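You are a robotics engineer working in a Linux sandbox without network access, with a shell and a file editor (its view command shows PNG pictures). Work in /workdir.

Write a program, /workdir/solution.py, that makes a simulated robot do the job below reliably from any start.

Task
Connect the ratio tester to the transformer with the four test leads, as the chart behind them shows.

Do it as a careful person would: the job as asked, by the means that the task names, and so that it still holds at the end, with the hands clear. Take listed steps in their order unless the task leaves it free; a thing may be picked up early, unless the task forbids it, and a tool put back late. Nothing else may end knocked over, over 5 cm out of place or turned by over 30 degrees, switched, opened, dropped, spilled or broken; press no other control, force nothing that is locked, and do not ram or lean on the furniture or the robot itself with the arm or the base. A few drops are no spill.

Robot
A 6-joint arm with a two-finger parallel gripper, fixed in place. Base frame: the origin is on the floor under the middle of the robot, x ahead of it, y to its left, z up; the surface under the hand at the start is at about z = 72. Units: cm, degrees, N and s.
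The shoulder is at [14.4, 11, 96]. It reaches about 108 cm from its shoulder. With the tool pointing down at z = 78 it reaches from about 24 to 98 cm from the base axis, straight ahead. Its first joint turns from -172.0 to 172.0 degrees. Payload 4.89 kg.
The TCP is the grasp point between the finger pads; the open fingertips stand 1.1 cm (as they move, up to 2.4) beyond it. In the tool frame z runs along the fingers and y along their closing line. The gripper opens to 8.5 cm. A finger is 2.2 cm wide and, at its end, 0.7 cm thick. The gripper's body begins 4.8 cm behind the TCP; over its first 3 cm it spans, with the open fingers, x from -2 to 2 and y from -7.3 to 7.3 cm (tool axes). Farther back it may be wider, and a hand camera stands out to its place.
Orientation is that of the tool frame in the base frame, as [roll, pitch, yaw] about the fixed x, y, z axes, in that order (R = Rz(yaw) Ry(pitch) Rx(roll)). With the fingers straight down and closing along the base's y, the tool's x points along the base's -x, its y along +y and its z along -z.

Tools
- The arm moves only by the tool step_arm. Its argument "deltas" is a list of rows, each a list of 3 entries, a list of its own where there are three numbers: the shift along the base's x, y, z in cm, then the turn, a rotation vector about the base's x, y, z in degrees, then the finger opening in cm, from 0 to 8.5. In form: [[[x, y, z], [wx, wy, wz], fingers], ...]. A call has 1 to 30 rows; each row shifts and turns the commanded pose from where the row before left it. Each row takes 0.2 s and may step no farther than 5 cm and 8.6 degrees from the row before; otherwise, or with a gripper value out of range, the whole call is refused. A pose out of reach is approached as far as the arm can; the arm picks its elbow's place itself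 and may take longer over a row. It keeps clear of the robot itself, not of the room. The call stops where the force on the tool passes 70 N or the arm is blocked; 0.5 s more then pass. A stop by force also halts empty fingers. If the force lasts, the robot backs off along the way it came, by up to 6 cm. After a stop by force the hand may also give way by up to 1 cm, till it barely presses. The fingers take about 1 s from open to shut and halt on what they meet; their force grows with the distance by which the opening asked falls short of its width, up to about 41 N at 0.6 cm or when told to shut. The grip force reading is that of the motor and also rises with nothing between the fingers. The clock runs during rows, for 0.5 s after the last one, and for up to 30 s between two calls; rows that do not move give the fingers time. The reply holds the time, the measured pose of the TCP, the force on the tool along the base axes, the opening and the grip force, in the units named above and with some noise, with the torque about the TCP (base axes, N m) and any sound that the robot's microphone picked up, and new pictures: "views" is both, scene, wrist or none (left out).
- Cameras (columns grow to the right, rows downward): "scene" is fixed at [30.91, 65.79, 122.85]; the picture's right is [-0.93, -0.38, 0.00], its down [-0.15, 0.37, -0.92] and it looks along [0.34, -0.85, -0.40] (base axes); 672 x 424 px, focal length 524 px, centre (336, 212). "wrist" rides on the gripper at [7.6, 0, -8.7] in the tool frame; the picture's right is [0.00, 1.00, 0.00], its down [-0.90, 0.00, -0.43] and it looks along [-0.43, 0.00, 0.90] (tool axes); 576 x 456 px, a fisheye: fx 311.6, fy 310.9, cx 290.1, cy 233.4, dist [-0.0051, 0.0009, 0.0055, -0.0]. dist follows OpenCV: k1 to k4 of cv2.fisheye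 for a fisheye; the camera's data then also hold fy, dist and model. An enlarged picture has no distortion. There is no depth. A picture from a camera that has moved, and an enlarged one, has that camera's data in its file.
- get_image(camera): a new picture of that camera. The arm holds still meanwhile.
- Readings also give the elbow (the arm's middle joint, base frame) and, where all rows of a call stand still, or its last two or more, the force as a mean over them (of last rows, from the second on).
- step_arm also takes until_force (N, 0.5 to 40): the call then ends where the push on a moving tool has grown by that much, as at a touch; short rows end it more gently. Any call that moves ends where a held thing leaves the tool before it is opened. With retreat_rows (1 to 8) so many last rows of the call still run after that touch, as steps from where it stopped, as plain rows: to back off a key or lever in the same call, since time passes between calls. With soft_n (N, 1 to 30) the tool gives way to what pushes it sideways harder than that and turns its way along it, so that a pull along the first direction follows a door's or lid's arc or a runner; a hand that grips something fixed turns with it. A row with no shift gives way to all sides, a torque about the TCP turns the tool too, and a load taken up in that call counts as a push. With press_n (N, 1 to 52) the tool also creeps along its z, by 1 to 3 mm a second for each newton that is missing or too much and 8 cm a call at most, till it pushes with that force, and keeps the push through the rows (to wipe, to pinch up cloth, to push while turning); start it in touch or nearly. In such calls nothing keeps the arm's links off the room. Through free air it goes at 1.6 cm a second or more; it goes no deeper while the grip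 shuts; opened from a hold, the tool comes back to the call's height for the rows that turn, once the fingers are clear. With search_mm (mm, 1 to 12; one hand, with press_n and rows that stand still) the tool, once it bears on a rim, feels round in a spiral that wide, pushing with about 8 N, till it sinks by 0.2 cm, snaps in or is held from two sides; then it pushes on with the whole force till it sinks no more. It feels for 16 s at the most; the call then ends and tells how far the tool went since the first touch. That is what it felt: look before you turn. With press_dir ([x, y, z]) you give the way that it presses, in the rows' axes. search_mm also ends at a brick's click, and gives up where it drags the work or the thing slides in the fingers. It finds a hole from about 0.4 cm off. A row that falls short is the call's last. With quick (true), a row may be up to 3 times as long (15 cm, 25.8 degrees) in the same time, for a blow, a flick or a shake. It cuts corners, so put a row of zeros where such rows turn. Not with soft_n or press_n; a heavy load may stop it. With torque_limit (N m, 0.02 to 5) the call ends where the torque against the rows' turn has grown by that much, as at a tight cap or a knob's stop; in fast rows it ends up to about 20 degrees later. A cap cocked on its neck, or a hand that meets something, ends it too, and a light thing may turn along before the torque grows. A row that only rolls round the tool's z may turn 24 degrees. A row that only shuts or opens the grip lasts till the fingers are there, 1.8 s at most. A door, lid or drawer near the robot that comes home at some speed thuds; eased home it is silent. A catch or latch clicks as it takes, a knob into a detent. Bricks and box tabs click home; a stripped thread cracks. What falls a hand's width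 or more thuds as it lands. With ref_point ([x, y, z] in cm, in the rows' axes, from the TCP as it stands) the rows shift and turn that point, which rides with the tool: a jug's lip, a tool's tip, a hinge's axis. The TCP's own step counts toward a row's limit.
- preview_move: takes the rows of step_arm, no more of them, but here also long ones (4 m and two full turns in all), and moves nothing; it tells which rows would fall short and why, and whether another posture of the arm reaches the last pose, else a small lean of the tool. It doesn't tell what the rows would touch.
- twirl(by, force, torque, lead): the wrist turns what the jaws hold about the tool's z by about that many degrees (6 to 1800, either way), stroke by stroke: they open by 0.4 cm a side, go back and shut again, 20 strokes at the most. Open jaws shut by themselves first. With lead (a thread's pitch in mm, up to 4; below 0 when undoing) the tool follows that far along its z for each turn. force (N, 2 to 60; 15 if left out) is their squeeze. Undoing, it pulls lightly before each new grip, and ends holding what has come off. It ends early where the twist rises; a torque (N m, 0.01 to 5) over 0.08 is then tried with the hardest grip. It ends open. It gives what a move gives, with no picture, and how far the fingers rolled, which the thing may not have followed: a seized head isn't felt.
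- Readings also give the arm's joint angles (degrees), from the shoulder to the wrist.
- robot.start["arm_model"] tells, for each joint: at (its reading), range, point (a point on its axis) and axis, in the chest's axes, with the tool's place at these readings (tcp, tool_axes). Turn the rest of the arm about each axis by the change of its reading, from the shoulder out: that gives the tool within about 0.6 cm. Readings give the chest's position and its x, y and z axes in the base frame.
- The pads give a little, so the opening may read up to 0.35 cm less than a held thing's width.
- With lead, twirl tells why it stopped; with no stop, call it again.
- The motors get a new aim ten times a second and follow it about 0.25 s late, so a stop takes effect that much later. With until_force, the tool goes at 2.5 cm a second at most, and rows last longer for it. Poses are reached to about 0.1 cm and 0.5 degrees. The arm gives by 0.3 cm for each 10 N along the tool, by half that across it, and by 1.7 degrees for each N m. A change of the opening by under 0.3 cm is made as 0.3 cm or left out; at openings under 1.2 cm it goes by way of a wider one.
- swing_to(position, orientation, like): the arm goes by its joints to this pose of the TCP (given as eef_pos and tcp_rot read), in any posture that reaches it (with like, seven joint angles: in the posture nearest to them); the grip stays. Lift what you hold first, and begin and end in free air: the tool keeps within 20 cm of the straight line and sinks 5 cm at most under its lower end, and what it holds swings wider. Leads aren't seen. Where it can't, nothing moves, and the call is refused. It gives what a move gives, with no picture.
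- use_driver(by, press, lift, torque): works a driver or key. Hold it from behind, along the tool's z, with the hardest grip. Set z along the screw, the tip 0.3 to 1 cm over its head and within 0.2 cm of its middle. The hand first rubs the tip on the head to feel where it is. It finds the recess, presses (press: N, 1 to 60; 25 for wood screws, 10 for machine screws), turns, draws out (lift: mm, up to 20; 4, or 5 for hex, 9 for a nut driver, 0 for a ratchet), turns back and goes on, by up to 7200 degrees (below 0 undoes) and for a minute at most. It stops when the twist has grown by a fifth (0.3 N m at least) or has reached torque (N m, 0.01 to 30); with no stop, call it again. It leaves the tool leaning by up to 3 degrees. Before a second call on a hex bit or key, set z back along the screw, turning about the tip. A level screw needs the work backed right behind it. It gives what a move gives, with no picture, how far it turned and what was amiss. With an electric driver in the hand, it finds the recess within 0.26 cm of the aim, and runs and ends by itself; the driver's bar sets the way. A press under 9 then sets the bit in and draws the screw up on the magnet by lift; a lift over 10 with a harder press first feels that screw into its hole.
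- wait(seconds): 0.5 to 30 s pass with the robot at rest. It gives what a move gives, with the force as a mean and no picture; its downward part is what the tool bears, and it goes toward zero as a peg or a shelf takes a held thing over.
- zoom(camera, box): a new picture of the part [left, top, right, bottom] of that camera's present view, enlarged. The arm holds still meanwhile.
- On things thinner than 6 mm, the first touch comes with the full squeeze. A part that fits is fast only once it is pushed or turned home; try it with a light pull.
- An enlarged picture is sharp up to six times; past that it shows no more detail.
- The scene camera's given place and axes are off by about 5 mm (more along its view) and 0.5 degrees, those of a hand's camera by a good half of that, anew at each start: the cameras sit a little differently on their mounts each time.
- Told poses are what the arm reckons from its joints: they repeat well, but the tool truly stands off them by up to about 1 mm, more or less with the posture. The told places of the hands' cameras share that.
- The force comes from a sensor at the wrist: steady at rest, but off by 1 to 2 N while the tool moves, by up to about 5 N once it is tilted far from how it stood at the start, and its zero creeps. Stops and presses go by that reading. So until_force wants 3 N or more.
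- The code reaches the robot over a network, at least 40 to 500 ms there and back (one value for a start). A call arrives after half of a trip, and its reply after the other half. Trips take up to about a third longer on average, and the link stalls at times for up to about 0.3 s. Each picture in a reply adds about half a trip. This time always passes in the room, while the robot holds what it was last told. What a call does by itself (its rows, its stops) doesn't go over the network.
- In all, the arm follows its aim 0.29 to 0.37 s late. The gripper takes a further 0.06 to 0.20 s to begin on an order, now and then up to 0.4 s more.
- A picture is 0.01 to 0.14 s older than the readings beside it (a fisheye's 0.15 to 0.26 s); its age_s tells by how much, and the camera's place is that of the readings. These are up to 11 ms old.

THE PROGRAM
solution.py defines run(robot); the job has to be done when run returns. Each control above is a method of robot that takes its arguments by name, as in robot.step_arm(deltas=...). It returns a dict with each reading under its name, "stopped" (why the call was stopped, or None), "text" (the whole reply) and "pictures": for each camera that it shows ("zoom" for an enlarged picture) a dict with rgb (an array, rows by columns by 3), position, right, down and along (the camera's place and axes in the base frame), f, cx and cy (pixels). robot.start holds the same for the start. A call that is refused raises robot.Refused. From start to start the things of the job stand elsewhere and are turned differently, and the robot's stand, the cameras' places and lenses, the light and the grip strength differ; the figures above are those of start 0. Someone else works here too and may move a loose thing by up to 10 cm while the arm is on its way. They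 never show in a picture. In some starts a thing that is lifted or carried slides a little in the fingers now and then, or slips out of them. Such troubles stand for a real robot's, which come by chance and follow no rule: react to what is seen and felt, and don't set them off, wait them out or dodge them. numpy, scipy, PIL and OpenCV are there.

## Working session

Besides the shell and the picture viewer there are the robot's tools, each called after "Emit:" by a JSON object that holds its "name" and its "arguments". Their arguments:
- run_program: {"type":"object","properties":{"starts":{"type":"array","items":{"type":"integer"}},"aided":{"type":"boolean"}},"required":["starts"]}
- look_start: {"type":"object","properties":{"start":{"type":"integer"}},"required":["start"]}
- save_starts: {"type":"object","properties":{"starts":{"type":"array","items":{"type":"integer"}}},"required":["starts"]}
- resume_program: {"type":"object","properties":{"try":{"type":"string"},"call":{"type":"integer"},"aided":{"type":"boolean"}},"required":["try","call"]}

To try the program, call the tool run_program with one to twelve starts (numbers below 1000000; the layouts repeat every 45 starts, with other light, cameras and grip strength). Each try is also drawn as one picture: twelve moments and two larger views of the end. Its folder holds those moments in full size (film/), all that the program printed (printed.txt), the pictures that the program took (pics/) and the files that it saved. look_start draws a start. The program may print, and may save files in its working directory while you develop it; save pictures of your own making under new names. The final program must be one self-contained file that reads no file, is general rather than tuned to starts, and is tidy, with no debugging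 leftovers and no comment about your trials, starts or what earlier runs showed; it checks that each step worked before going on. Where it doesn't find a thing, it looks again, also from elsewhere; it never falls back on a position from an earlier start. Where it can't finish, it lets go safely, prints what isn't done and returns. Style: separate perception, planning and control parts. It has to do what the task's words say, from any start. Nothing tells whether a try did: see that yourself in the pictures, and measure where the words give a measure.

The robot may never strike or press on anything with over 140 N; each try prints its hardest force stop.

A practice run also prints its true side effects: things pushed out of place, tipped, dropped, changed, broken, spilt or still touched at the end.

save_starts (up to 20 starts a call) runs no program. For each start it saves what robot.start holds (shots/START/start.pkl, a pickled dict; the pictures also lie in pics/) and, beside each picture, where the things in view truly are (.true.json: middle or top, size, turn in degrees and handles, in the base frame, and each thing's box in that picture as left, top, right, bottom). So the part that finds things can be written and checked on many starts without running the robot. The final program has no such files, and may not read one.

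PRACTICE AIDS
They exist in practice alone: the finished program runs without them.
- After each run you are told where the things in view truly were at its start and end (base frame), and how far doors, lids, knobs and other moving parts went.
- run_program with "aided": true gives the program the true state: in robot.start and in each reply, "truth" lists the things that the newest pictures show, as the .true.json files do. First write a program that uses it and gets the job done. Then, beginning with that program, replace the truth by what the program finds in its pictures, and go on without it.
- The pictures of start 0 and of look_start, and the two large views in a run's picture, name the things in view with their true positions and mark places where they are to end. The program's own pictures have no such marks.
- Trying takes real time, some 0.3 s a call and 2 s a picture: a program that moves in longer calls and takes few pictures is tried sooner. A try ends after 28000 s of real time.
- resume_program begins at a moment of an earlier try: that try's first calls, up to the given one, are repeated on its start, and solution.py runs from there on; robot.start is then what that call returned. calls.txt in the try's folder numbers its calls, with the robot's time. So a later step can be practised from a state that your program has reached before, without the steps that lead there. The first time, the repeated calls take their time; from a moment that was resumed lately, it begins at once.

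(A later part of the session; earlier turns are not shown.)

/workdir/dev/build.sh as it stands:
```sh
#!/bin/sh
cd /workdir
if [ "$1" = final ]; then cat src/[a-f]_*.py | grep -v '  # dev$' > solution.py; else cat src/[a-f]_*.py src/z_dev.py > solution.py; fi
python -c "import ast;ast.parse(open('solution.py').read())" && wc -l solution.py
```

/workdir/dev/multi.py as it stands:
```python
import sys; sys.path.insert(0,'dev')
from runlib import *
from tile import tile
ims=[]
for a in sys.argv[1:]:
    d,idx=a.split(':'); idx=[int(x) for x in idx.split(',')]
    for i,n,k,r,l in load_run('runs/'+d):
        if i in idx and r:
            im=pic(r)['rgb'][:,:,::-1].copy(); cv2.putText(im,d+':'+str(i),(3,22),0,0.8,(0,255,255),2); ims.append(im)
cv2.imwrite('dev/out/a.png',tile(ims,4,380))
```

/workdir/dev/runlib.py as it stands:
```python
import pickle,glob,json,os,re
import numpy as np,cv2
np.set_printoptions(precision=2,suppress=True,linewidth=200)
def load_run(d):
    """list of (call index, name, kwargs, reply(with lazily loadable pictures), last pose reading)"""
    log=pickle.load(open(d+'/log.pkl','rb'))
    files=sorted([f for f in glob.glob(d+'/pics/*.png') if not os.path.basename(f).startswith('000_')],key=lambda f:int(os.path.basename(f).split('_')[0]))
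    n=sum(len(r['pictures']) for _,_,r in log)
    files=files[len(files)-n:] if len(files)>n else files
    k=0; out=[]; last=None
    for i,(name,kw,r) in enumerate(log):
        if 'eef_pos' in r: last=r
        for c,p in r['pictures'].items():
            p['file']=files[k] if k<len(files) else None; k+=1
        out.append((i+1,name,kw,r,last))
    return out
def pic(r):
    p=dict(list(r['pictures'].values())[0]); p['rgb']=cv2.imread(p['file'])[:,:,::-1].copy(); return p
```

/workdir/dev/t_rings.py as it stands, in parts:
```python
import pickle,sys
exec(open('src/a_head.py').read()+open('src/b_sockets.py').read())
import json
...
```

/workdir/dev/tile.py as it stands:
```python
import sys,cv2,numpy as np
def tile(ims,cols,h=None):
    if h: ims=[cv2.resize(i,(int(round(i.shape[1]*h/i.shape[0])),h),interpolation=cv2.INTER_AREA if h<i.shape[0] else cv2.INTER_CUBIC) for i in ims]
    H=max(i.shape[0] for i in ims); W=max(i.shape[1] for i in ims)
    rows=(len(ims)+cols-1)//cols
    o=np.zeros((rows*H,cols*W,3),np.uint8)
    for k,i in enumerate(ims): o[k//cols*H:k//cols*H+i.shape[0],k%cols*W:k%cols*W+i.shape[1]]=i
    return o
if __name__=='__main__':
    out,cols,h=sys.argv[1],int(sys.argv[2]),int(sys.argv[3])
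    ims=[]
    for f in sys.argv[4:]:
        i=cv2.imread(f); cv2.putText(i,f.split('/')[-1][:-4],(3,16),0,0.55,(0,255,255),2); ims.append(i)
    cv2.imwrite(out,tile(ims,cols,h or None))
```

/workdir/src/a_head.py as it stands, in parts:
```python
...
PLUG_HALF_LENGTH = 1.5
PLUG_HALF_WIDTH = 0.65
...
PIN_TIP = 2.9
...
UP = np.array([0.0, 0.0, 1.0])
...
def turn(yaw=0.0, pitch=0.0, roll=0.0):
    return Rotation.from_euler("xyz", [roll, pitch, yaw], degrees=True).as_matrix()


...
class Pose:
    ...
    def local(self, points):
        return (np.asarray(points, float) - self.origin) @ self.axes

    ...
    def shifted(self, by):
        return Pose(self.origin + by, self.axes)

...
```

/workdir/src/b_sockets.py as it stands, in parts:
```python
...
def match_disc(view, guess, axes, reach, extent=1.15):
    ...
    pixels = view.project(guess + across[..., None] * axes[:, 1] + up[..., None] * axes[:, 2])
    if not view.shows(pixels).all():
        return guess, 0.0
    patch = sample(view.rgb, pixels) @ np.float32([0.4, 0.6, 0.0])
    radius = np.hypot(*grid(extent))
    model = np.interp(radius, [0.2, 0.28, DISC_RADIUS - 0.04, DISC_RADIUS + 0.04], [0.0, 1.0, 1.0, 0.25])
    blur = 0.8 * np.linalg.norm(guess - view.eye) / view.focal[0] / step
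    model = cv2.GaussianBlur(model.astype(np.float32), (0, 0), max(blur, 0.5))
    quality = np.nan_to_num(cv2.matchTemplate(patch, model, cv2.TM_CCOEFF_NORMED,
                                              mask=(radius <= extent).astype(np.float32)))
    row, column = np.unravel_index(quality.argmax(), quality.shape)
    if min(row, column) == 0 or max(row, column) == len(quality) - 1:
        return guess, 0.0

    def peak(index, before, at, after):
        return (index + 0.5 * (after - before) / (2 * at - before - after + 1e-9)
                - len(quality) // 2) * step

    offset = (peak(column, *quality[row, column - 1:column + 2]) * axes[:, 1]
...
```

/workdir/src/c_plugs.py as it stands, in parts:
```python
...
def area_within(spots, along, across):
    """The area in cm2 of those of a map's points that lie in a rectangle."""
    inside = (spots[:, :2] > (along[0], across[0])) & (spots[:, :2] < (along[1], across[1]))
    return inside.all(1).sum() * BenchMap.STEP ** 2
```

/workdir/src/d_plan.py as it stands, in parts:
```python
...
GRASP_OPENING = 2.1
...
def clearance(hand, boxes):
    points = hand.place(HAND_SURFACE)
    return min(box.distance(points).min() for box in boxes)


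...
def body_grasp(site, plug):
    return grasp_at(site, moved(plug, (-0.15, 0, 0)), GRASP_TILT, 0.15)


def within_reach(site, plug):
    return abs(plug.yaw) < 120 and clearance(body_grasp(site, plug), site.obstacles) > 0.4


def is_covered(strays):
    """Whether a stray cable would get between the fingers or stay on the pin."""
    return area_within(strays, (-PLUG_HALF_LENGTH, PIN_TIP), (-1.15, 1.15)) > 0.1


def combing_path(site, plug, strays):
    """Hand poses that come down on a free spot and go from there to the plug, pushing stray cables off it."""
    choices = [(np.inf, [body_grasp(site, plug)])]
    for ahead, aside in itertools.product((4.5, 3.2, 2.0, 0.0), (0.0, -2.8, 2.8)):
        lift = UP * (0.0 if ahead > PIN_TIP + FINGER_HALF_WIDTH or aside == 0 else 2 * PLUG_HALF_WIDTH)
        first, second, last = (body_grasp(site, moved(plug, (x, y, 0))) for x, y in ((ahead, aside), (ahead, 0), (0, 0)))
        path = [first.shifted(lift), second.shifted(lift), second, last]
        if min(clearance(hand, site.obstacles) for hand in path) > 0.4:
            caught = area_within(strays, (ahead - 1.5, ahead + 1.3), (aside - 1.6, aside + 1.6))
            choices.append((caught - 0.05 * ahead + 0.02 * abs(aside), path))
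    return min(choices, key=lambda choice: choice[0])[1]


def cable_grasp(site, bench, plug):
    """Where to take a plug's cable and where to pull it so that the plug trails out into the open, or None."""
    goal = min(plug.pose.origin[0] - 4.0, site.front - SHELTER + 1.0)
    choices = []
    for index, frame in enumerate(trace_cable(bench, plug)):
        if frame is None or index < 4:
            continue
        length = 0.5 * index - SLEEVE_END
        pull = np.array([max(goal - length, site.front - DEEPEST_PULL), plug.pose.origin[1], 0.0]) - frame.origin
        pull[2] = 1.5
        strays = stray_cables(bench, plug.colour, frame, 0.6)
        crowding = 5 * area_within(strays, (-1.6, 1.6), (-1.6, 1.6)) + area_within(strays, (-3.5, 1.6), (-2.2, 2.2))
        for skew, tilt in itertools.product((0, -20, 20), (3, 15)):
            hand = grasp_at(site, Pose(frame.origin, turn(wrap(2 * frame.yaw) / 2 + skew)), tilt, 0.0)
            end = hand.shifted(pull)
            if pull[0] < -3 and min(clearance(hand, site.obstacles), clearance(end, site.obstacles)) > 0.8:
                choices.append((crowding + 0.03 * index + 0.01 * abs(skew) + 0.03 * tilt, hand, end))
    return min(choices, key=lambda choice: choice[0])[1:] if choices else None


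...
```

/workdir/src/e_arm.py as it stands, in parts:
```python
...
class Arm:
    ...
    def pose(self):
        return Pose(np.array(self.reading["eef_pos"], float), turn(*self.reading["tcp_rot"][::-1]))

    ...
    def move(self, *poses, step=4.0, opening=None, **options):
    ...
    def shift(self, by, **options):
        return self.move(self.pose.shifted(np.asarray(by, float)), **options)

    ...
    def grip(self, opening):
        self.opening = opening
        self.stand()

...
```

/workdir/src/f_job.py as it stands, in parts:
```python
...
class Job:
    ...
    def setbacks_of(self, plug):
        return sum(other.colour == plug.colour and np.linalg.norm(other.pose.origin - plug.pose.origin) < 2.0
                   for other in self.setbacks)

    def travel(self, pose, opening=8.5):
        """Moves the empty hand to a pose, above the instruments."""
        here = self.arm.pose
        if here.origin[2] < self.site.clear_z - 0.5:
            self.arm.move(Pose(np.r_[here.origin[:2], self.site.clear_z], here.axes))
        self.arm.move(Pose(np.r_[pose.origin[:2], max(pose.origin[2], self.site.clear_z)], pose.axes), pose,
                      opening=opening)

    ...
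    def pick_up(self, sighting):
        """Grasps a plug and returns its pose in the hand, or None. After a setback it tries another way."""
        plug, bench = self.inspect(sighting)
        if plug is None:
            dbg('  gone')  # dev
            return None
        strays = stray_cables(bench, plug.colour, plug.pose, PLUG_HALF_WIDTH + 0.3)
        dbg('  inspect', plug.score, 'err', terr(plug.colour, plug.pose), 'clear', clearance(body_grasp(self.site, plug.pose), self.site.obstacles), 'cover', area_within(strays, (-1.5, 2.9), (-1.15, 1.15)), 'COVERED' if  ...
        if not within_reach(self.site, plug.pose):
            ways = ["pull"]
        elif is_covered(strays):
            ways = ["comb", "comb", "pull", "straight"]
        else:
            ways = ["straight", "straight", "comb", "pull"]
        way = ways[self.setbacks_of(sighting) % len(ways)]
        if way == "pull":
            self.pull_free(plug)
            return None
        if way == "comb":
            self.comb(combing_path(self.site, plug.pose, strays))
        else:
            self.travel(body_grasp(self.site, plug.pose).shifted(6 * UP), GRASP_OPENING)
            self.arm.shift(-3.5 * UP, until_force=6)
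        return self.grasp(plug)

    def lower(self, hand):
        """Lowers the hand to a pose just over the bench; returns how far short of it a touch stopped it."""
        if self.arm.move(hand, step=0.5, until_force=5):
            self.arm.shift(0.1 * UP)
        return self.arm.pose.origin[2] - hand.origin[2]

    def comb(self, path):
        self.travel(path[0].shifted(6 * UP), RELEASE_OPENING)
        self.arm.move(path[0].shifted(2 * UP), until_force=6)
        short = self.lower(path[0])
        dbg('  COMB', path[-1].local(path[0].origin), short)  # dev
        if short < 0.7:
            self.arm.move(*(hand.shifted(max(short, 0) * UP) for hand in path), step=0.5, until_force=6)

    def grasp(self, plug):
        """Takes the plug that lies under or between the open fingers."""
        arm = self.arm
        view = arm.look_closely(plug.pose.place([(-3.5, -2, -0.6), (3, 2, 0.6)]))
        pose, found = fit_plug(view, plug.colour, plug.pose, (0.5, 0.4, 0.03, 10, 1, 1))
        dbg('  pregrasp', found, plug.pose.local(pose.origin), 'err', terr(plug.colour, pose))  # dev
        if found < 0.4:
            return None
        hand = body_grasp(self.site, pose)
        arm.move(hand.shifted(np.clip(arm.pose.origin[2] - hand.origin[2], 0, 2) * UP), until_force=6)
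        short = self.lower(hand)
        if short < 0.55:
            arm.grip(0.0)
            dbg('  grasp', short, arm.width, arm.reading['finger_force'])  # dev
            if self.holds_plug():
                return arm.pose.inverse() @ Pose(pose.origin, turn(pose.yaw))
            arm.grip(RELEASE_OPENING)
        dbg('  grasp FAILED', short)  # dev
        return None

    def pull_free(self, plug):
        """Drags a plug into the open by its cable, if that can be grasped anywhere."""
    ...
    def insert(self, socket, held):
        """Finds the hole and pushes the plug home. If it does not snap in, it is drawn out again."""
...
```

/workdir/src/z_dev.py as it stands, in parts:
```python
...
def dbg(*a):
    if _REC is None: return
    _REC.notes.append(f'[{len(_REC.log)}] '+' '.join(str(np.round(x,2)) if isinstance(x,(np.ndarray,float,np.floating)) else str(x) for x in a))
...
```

View /workdir/dev/out/a.png

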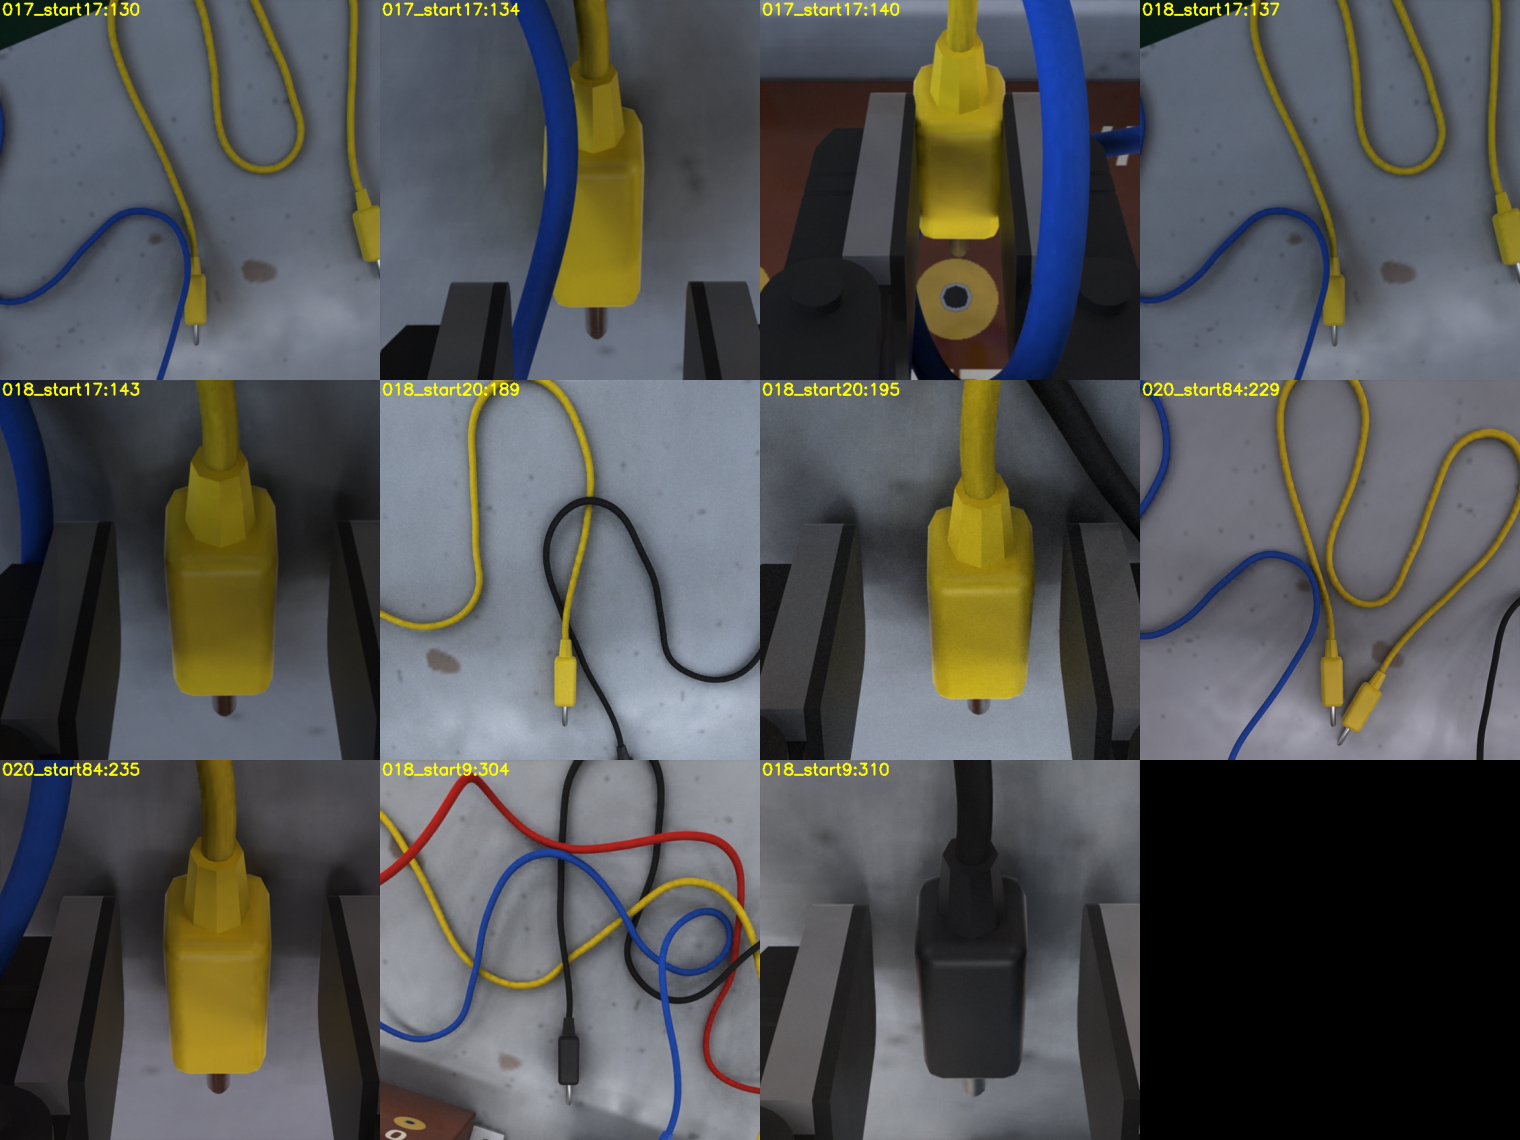

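```bash
cd /workdir && cat > dev/sub.py <<'E'
def sub(p,*pairs):
    p='/workdir/src/'+p; s=open(p).read()
    for a,b in pairs:
        assert a in s,(p,a); s=s.replace(a,b)
    open(p,'w').write(s)
def between(p,a,b,new):
    p='/workdir/src/'+p; s=open(p).read(); i=s.index(a); j=s.index(b,i)
    open(p,'w').write(s[:i]+new+s[j:])
E
python - <<'E'
import sys; sys.path.insert(0,'/workdir/dev')
from sub import *
between('d_plan.py','def is_covered','def cable_grasp','''def is_covered(strays):
    """Whether a stray cable runs so close over a plug's body that it could get between the fingers."""
    return area_within(strays, (-PLUG_HALF_LENGTH, PLUG_HALF_LENGTH), (-1.0, 1.0)) > 0.1


def is_hooked(strays):
    """Whether a stray cable could stay on a plug's pin when that is lifted."""
    return area_within(strays, (0.0, PIN_TIP), (-1.0, 1.0)) > 0.1


def skimming_path(site, plug, strays):
    """Two hand poses just higher than a plug's top: one on a free spot near it, and one right over it."""
    end = body_grasp(site, plug).shifted(2 * PLUG_HALF_WIDTH * UP)
    choices = [(np.inf, end)]
    for ahead, aside in itertools.product((3.0, 1.5, 0.0), (0.0, -2.5, 2.5)):
        start = end.shifted(turn(plug.yaw) @ (ahead, aside, 0.0))
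        if clearance(start, site.obstacles) > 0.4:
            caught = area_within(strays, (ahead - 1.5, ahead + 1.3), (aside - 1.3, aside + 1.3))
            choices.append((caught - 0.03 * ahead + 0.02 * abs(aside), start))
    return min(choices, key=lambda choice: choice[0])[1], end


''')
between('f_job.py','        if not within_reach(self.site, plug.pose):\n            ways','    def grasp(self','''        if not within_reach(self.site, plug.pose):
            ways = ["pull"]
        elif is_covered(strays):
            ways = ["skim", "skim", "pull", "straight"]
        else:
            ways = ["straight", "straight", "skim", "pull"]
        way = ways[self.setbacks_of(sighting) % len(ways)]
        if way == "pull":
            self.pull_free(plug)
            return None
        if way == "skim":
            self.skim(*skimming_path(self.site, plug.pose, strays))
        else:
            self.travel(body_grasp(self.site, plug.pose).shifted(6 * UP), GRASP_OPENING)
            self.arm.shift(-3.5 * UP, until_force=6)
        held = self.grasp(plug)
        if held is not None and is_hooked(strays):
            self.arm.shift(turn(plug.pose.yaw) @ (-PIN_TIP, 0.0, 0.1), until_force=6)
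            dbg('  UNHOOK', self.arm.width, self.arm.force)  # dev
        return held

    def lower(self, hand):
        """Lowers the hand by short steps to a pose; returns how far short of it a touch stopped it."""
        if self.arm.move(hand, step=0.5, until_force=5):
            self.arm.shift(0.1 * UP)
        return self.arm.pose.origin[2] - hand.origin[2]

    def skim(self, start, end):
        """Sweeps cables off a plug's top with shut fingers, and opens them over it."""
        self.travel(start.shifted(6 * UP), 0.0)
        short = self.lower(start)
        dbg('  SKIM', end.local(start.origin), short)  # dev
        self.arm.move(end.shifted(max(short, 0) * UP), step=0.5, until_force=6)
        self.arm.grip(GRASP_OPENING)

''')
sub('f_job.py',('np.linalg.norm(other.pose.origin - plug.pose.origin) < 2.0\n                   for other in self.setbacks','np.linalg.norm(other.pose.origin - plug.pose.origin) < 4.0\n                   for other in self.setbacks'),
 ("area_within(strays, (-1.5, 2.9), (-1.15, 1.15))","area_within(strays, (-1.5, 1.5), (-1, 1))"))
sub('b_sockets.py',('''    quality = np.nan_to_num(cv2.matchTemplate(patch, model, cv2.TM_CCOEFF_NORMED,
                                              mask=(radius <= extent).astype(np.float32)))
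''','''    quality = cv2.matchTemplate(patch, model, cv2.TM_CCOEFF_NORMED, mask=np.float32(radius <= extent))
    quality = np.where(np.abs(quality) <= 1.0, quality, 0.0)
'''))
sub('z_dev.py',("'COMB'","'SKIM','UNHOOK'"))
E
dev/build.sh
```

```text
1454 solution.py
```

Emit:
{"name": "run_program", "arguments": {"starts": [80,81,17,125,126,62]}}

```text
start 80: the program ran to its end; ended at 600 s after 365 calls; force stops 0; side effects: none; picture: runs/021_start80/film.png
truly, at the start (base frame, cm): red test lead middle [39.4, 4.4, 72.2]; red plug middle [49.3, 11.6, 72.6], turned -81.0 degrees; red plug middle [51.1, 0.5, 72.6], turned -81.0 degrees; black test lead middle [39.1, -11.9, 72.2]; black plug middle [49.2, -5.0, 72.6], turned -83.0 degrees; black plug middle [50.6, -16.1, 72.6], turned -83.0 degrees; yellow test lead middle [40.0, -31.8, 72.5]; yellow plug middle [51.9, -22.2, 72.6], turned -79.0 degrees; yellow plug middle [53.9, -33.2, 72.6], turned -79.0 degrees; blue test lead middle [34.7, -36.2, 72.2]; blue plug middle [46.9, -36.3, 72.6], turned -118.0 degrees; blue plug middle [41.7, -46.2, 72.6], turned -118.0 degrees
truly, at the end (base frame, cm): red test lead middle [47.7, -13.6, 75.3]; red plug middle [57.2, -30.6, 77.5], turned -90.0 degrees; red plug middle [57.2, 6.0, 77.5], turned -90.0 degrees; black test lead middle [47.3, -10.5, 73.7]; black plug middle [57.2, 1.0, 77.5], turned -90.0 degrees; black plug middle [57.2, -22.0, 77.5], turned -90.0 degrees; yellow test lead middle [45.8, -24.3, 74.8]; yellow plug middle [57.2, -4.0, 77.5], turned -90.0 degrees; yellow plug middle [57.2, -40.7, 77.5], turned -90.0 degrees; blue test lead middle [45.8, -24.8, 75.5]; blue plug middle [57.2, -36.4, 77.5], turned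 -90.0 degrees; blue plug middle [57.2, -9.0, 77.5], turned -17.0 degrees
All four leads are connected.
events: STEP 10, -> park 1,   PULL 1, UNHOOK 1

start 81: the program ran to its end; ended at 514 s after 317 calls; force stops 0; side effects: none; picture: runs/021_start81/film.png
truly, at the start (base frame, cm): red test lead middle [55.8, 19.3, 72.2]; red plug middle [68.0, 17.7, 72.6], turned -125.0 degrees; red plug middle [61.6, 8.5, 72.6], turned -125.0 degrees; black test lead middle [55.2, -14.9, 72.3]; black plug middle [62.6, -5.0, 72.6], turned -65.0 degrees; black plug middle [67.4, -15.2, 72.6], turned -63.0 degrees; yellow test lead middle [49.4, -24.1, 72.3]; yellow plug middle [60.1, -17.4, 72.7], turned -83.0 degrees; yellow plug middle [60.5, -28.8, 72.6], turned -87.0 degrees; blue test lead middle [54.5, -41.3, 72.2]; blue plug middle [66.7, -41.5, 72.6], turned -118.0 degrees; blue plug middle [61.4, -51.4, 72.6], turned -118.0 degrees
truly, at the end (base frame, cm): red test lead middle [62.2, -14.0, 75.0]; red plug middle [72.2, -30.6, 77.5], turned -90.0 degrees; red plug middle [72.2, 6.0, 77.5], turned -90.0 degrees; black test lead middle [61.9, -10.4, 73.7]; black plug middle [72.2, 1.0, 77.5], turned -90.0 degrees; black plug middle [72.2, -22.0, 77.5], turned -90.0 degrees; yellow test lead middle [63.0, -22.8, 74.7]; yellow plug middle [72.2, -4.0, 77.5], turned -89.0 degrees; yellow plug middle [72.2, -40.7, 77.5], turned -91.0 degrees; blue test lead middle [61.5, -20.7, 74.6]; blue plug middle [72.2, -36.4, 77.5], turned -90.0 degrees; blue plug middle [72.2, -9.0, 77.5], turned -90.0 degrees
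All four leads are connected.
events: STEP 8, COVERED 1, SKIM 1, UNHOOK 1

start 17: the program ran to its end; ended at 523 s after 313 calls; force stops 0; side effects: none; picture: runs/021_start17/film.png
truly, at the start (base frame, cm): red test lead middle [43.9, 14.3, 72.2]; red plug middle [54.9, 19.6, 72.6], turned -91.0 degrees; red plug middle [54.7, 8.4, 72.6], turned -91.0 degrees; black test lead middle [47.8, -5.6, 72.2]; black plug middle [58.1, 1.0, 72.6], turned -84.0 degrees; black plug middle [59.2, -10.1, 72.6], turned -84.0 degrees; yellow test lead middle [40.3, -20.4, 72.3]; yellow plug middle [50.8, -15.4, 72.6], turned -88.0 degrees; yellow plug middle [51.2, -26.7, 72.7], turned -94.0 degrees; blue test lead middle [42.0, -32.6, 72.2]; blue plug middle [54.3, -31.7, 72.6], turned -114.0 degrees; blue plug middle [49.8, -41.9, 72.6], turned -114.0 degrees
truly, at the end (base frame, cm): red test lead middle [52.9, -5.1, 75.7]; red plug middle [62.2, -25.6, 77.5], turned -90.0 degrees; red plug middle [62.2, 11.0, 77.5], turned -90.0 degrees; black test lead middle [53.4, -4.5, 73.7]; black plug middle [62.2, 6.0, 77.5], turned -90.0 degrees; black plug middle [62.2, -17.0, 77.5], turned -90.0 degrees; yellow test lead middle [53.2, -18.9, 74.4]; yellow plug middle [62.2, 1.0, 77.5], turned -90.0 degrees; yellow plug middle [62.2, -35.7, 77.5], turned -90.0 degrees; blue test lead middle [52.7, -13.6, 73.9]; blue plug middle [62.2, -31.4, 77.5], turned -90.0 degrees; blue plug middle [62.2, -4.0, 77.5], turned -90.0 degrees
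All four leads are connected.
events: STEP 8, COVERED 1, SKIM 1, UNHOOK 1

start 125: the program ran to its end; ended at 572 s after 369 calls; force stops 0; side effects: none; picture: runs/021_start125/film.png
truly, at the start (base frame, cm): red test lead middle [39.4, 4.4, 72.2]; red plug middle [49.3, 11.6, 72.6], turned -81.0 degrees; red plug middle [51.1, 0.5, 72.6], turned -81.0 degrees; black test lead middle [39.1, -11.9, 72.2]; black plug middle [49.2, -5.0, 72.6], turned -83.0 degrees; black plug middle [50.6, -16.1, 72.6], turned -83.0 degrees; yellow test lead middle [40.0, -31.8, 72.5]; yellow plug middle [51.9, -22.2, 72.6], turned -79.0 degrees; yellow plug middle [53.9, -33.2, 72.6], turned -79.0 degrees; blue test lead middle [34.7, -36.2, 72.2]; blue plug middle [46.9, -36.3, 72.6], turned -118.0 degrees; blue plug middle [41.7, -46.2, 72.6], turned -118.0 degrees
truly, at the end (base frame, cm): red test lead middle [47.7, -13.5, 75.4]; red plug middle [57.2, -30.6, 77.5], turned -91.0 degrees; red plug middle [57.2, 6.0, 77.5], turned -90.0 degrees; black test lead middle [47.3, -10.6, 73.7]; black plug middle [57.2, 1.0, 77.5], turned -90.0 degrees; black plug middle [57.2, -22.0, 77.5], turned -90.0 degrees; yellow test lead middle [45.7, -24.1, 74.7]; yellow plug middle [57.2, -4.0, 77.5], turned -90.0 degrees; yellow plug middle [57.2, -40.7, 77.5], turned -90.0 degrees; blue test lead middle [45.9, -24.4, 75.5]; blue plug middle [57.2, -36.4, 77.5], turned -90.0 degrees; blue plug middle [57.2, -9.0, 77.5], turned -99.0 degrees
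All four leads are connected.
events: STEP 10, -> park 1,   PULL 1, COVERED 1, SKIM 1, UNHOOK 1

start 126: the program ran to its end; ended at 468 s after 318 calls; force stops 0; side effects: none; picture: runs/021_start126/film.png
truly, at the start (base frame, cm): red test lead middle [55.8, 19.3, 72.2]; red plug middle [68.0, 17.7, 72.6], turned -125.0 degrees; red plug middle [61.6, 8.5, 72.6], turned -125.0 degrees; black test lead middle [55.2, -14.9, 72.3]; black plug middle [62.6, -5.0, 72.6], turned -65.0 degrees; black plug middle [67.4, -15.2, 72.6], turned -63.0 degrees; yellow test lead middle [49.4, -24.1, 72.3]; yellow plug middle [60.1, -17.4, 72.7], turned -83.0 degrees; yellow plug middle [60.5, -28.9, 72.6], turned -87.0 degrees; blue test lead middle [54.5, -41.3, 72.2]; blue plug middle [66.7, -41.5, 72.6], turned -119.0 degrees; blue plug middle [61.4, -51.4, 72.6], turned -118.0 degrees
truly, at the end (base frame, cm): red test lead middle [62.2, -13.9, 75.0]; red plug middle [72.2, -30.6, 77.5], turned -90.0 degrees; red plug middle [72.2, 6.0, 77.5], turned -90.0 degrees; black test lead middle [61.9, -10.6, 73.7]; black plug middle [72.2, 1.0, 77.5], turned -90.0 degrees; black plug middle [72.2, -22.0, 77.5], turned -90.0 degrees; yellow test lead middle [63.0, -22.6, 74.7]; yellow plug middle [72.2, -4.0, 77.5], turned -90.0 degrees; yellow plug middle [72.2, -40.7, 77.5], turned -91.0 degrees; blue test lead middle [61.4, -20.7, 74.8]; blue plug middle [72.2, -36.4, 77.5], turned -90.0 degrees; blue plug middle [72.2, -9.0, 77.5], turned -90.0 degrees
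All four leads are connected.
events: STEP 8, COVERED 1, SKIM 1, UNHOOK 1

start 62: the program ran to its end; ended at 479 s after 318 calls; force stops 0; side effects: none; picture: runs/021_start62/film.png
truly, at the start (base frame, cm): red test lead middle [43.9, 14.3, 72.2]; red plug middle [54.9, 19.6, 72.6], turned -91.0 degrees; red plug middle [54.7, 8.4, 72.6], turned -91.0 degrees; black test lead middle [47.8, -5.6, 72.2]; black plug middle [58.1, 1.0, 72.6], turned -84.0 degrees; black plug middle [59.2, -10.1, 72.6], turned -84.0 degrees; yellow test lead middle [40.3, -20.4, 72.3]; yellow plug middle [50.8, -15.4, 72.6], turned -88.0 degrees; yellow plug middle [51.2, -26.7, 72.7], turned -94.0 degrees; blue test lead middle [42.0, -32.6, 72.2]; blue plug middle [54.3, -31.7, 72.6], turned -114.0 degrees; blue plug middle [49.8, -41.9, 72.6], turned -114.0 degrees
truly, at the end (base frame, cm): red test lead middle [52.8, -9.2, 75.6]; red plug middle [62.2, -25.6, 77.5], turned -90.0 degrees; red plug middle [62.2, 11.0, 77.5], turned -90.0 degrees; black test lead middle [53.2, -4.1, 73.7]; black plug middle [62.2, 6.0, 77.5], turned -90.0 degrees; black plug middle [62.2, -17.0, 77.5], turned -90.0 degrees; yellow test lead middle [53.1, -18.8, 74.4]; yellow plug middle [62.2, 1.0, 77.5], turned -89.0 degrees; yellow plug middle [62.2, -35.7, 77.5], turned -90.0 degrees; blue test lead middle [51.5, -15.3, 74.7]; blue plug middle [62.2, -31.4, 77.5], turned -90.0 degrees; blue plug middle [62.2, -4.0, 77.5], turned -90.0 degrees
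All four leads are connected.
events: STEP 8, COVERED 1, SKIM 1, UNHOOK 1
```

```bash
cd /workdir && grep -E "STEP|SKIM|UNHOOK|gap fit blue|PULL" runs/021_start80/notes.txt | sed 's/  */ /g' | cut -c1-120; grep -E "gap fit blue" runs/021_start125/notes.txt; grep -h -E "SKIM|UNHOOK" -A1 runs/021_*/notes.txt | sed 's/  */ /g' | cut -c1-90 | grep -v "^--"; python dev/multi.py 021_start80:$(grep "gap fit blue" runs/021_start80/notes.txt | sed 's/^\[\([0-9]*\)\].*/\1/' | paste -sd,) 021_start125:$(grep "gap fit blue" runs/021_start125/notes.txt | sed 's/^\[\([0-9]*\)\].*/\1/' | paste -sd,)
```

```text
[33] STEP red [-7.55 -5.53] 10 -> H1
[67] STEP black [ -9.42 -10.99] 6 -> H2
[101] STEP yellow [ -6.74 -28.34] 9 -> park
[118] STEP black [ -8.04 -22.17] 7 -> PRIMARY 0
[148] STEP blue [-11.71 -42.24] -28 -> SECONDARY 0
[159] UNHOOK 1.29 [ 0. -0.9 -0.3]
[174] gap fit blue 1.0 -0.04
[182] STEP yellow [ -4.72 -39.33] 10 -> free
[190] PULL [-10.28 -43.34 74.35] [0.01 0. 0.21] 0.24 [0.6 0. 0.3] [-5.45 3.98 1.5 ]
[199] STEP yellow [ -9.97 -36.15] 17 -> SECONDARY 12
[250] STEP yellow [ -5.41 -32.36] -1 -> X1
[279] STEP red [-9.28 5.56] 8 -> PRIMARY 230
[311] STEP blue [-16.95 -52.88] -27 -> X2
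[337] gap fit blue 0.97 -0.06
[351] gap fit blue 0.98 -0.04
[360] gap fit blue 1.0 -0.03
[128]     gap fit blue 1.0 -0.07
[341]     gap fit blue 0.98 -0.07
[355]     gap fit blue 1.0 -0.03
[364]     gap fit blue 1.0 -0.04
[105] SKIM [0. 0. 0.] -0.07
[109] pregrasp 1.0 [-0.06 0.01 -0. ] err -
[113] UNHOOK 1.27 [ 0.7 -0.5 -0.2]
[116] firm fit 1.0 [-0. -0.02 -0. ] False
[174] SKIM [-2.82 2.5 1.03] -0.01
[178] pregrasp 1.0 [ 0.07 -0.04 0.02] err -
[183] UNHOOK 1.32 [ 1.6 -0.2 0.5]
[186] firm fit 1.0 [-0.02 -0.01 -0.03] False
[140] SKIM [-2.82 2.5 1.03] 0.08
[144] pregrasp 1.0 [0.01 0.02 0.01] err -
[148] UNHOOK 1.29 [-0.4 -0.1 -1.2]
[151] firm fit 1.0 [-0. 0.16 -0.01] False
[140] SKIM [-2.82 2.5 1.03] -0.08
[144] pregrasp 1.0 [ 0. -0.04 0.01] err -
[148] UNHOOK 1.33 [ 0.7 -0.3 0.3]
[151] firm fit 1.0 [ 0.01 -0.03 0.01] False
[159] UNHOOK 1.29 [ 0. -0.9 -0.3]
[162] firm fit 1.0 [0.02 0.13 0.03] False
[173] SKIM [-2.82 2.5 1.03] -0.02
[177] pregrasp 1.0 [-0.06 -0.33 0.01] err -
[182] UNHOOK 1.31 [ 0.7 -1.3 -0.3]
[185] firm fit 1.0 [0.01 0.04 0.01] False
```

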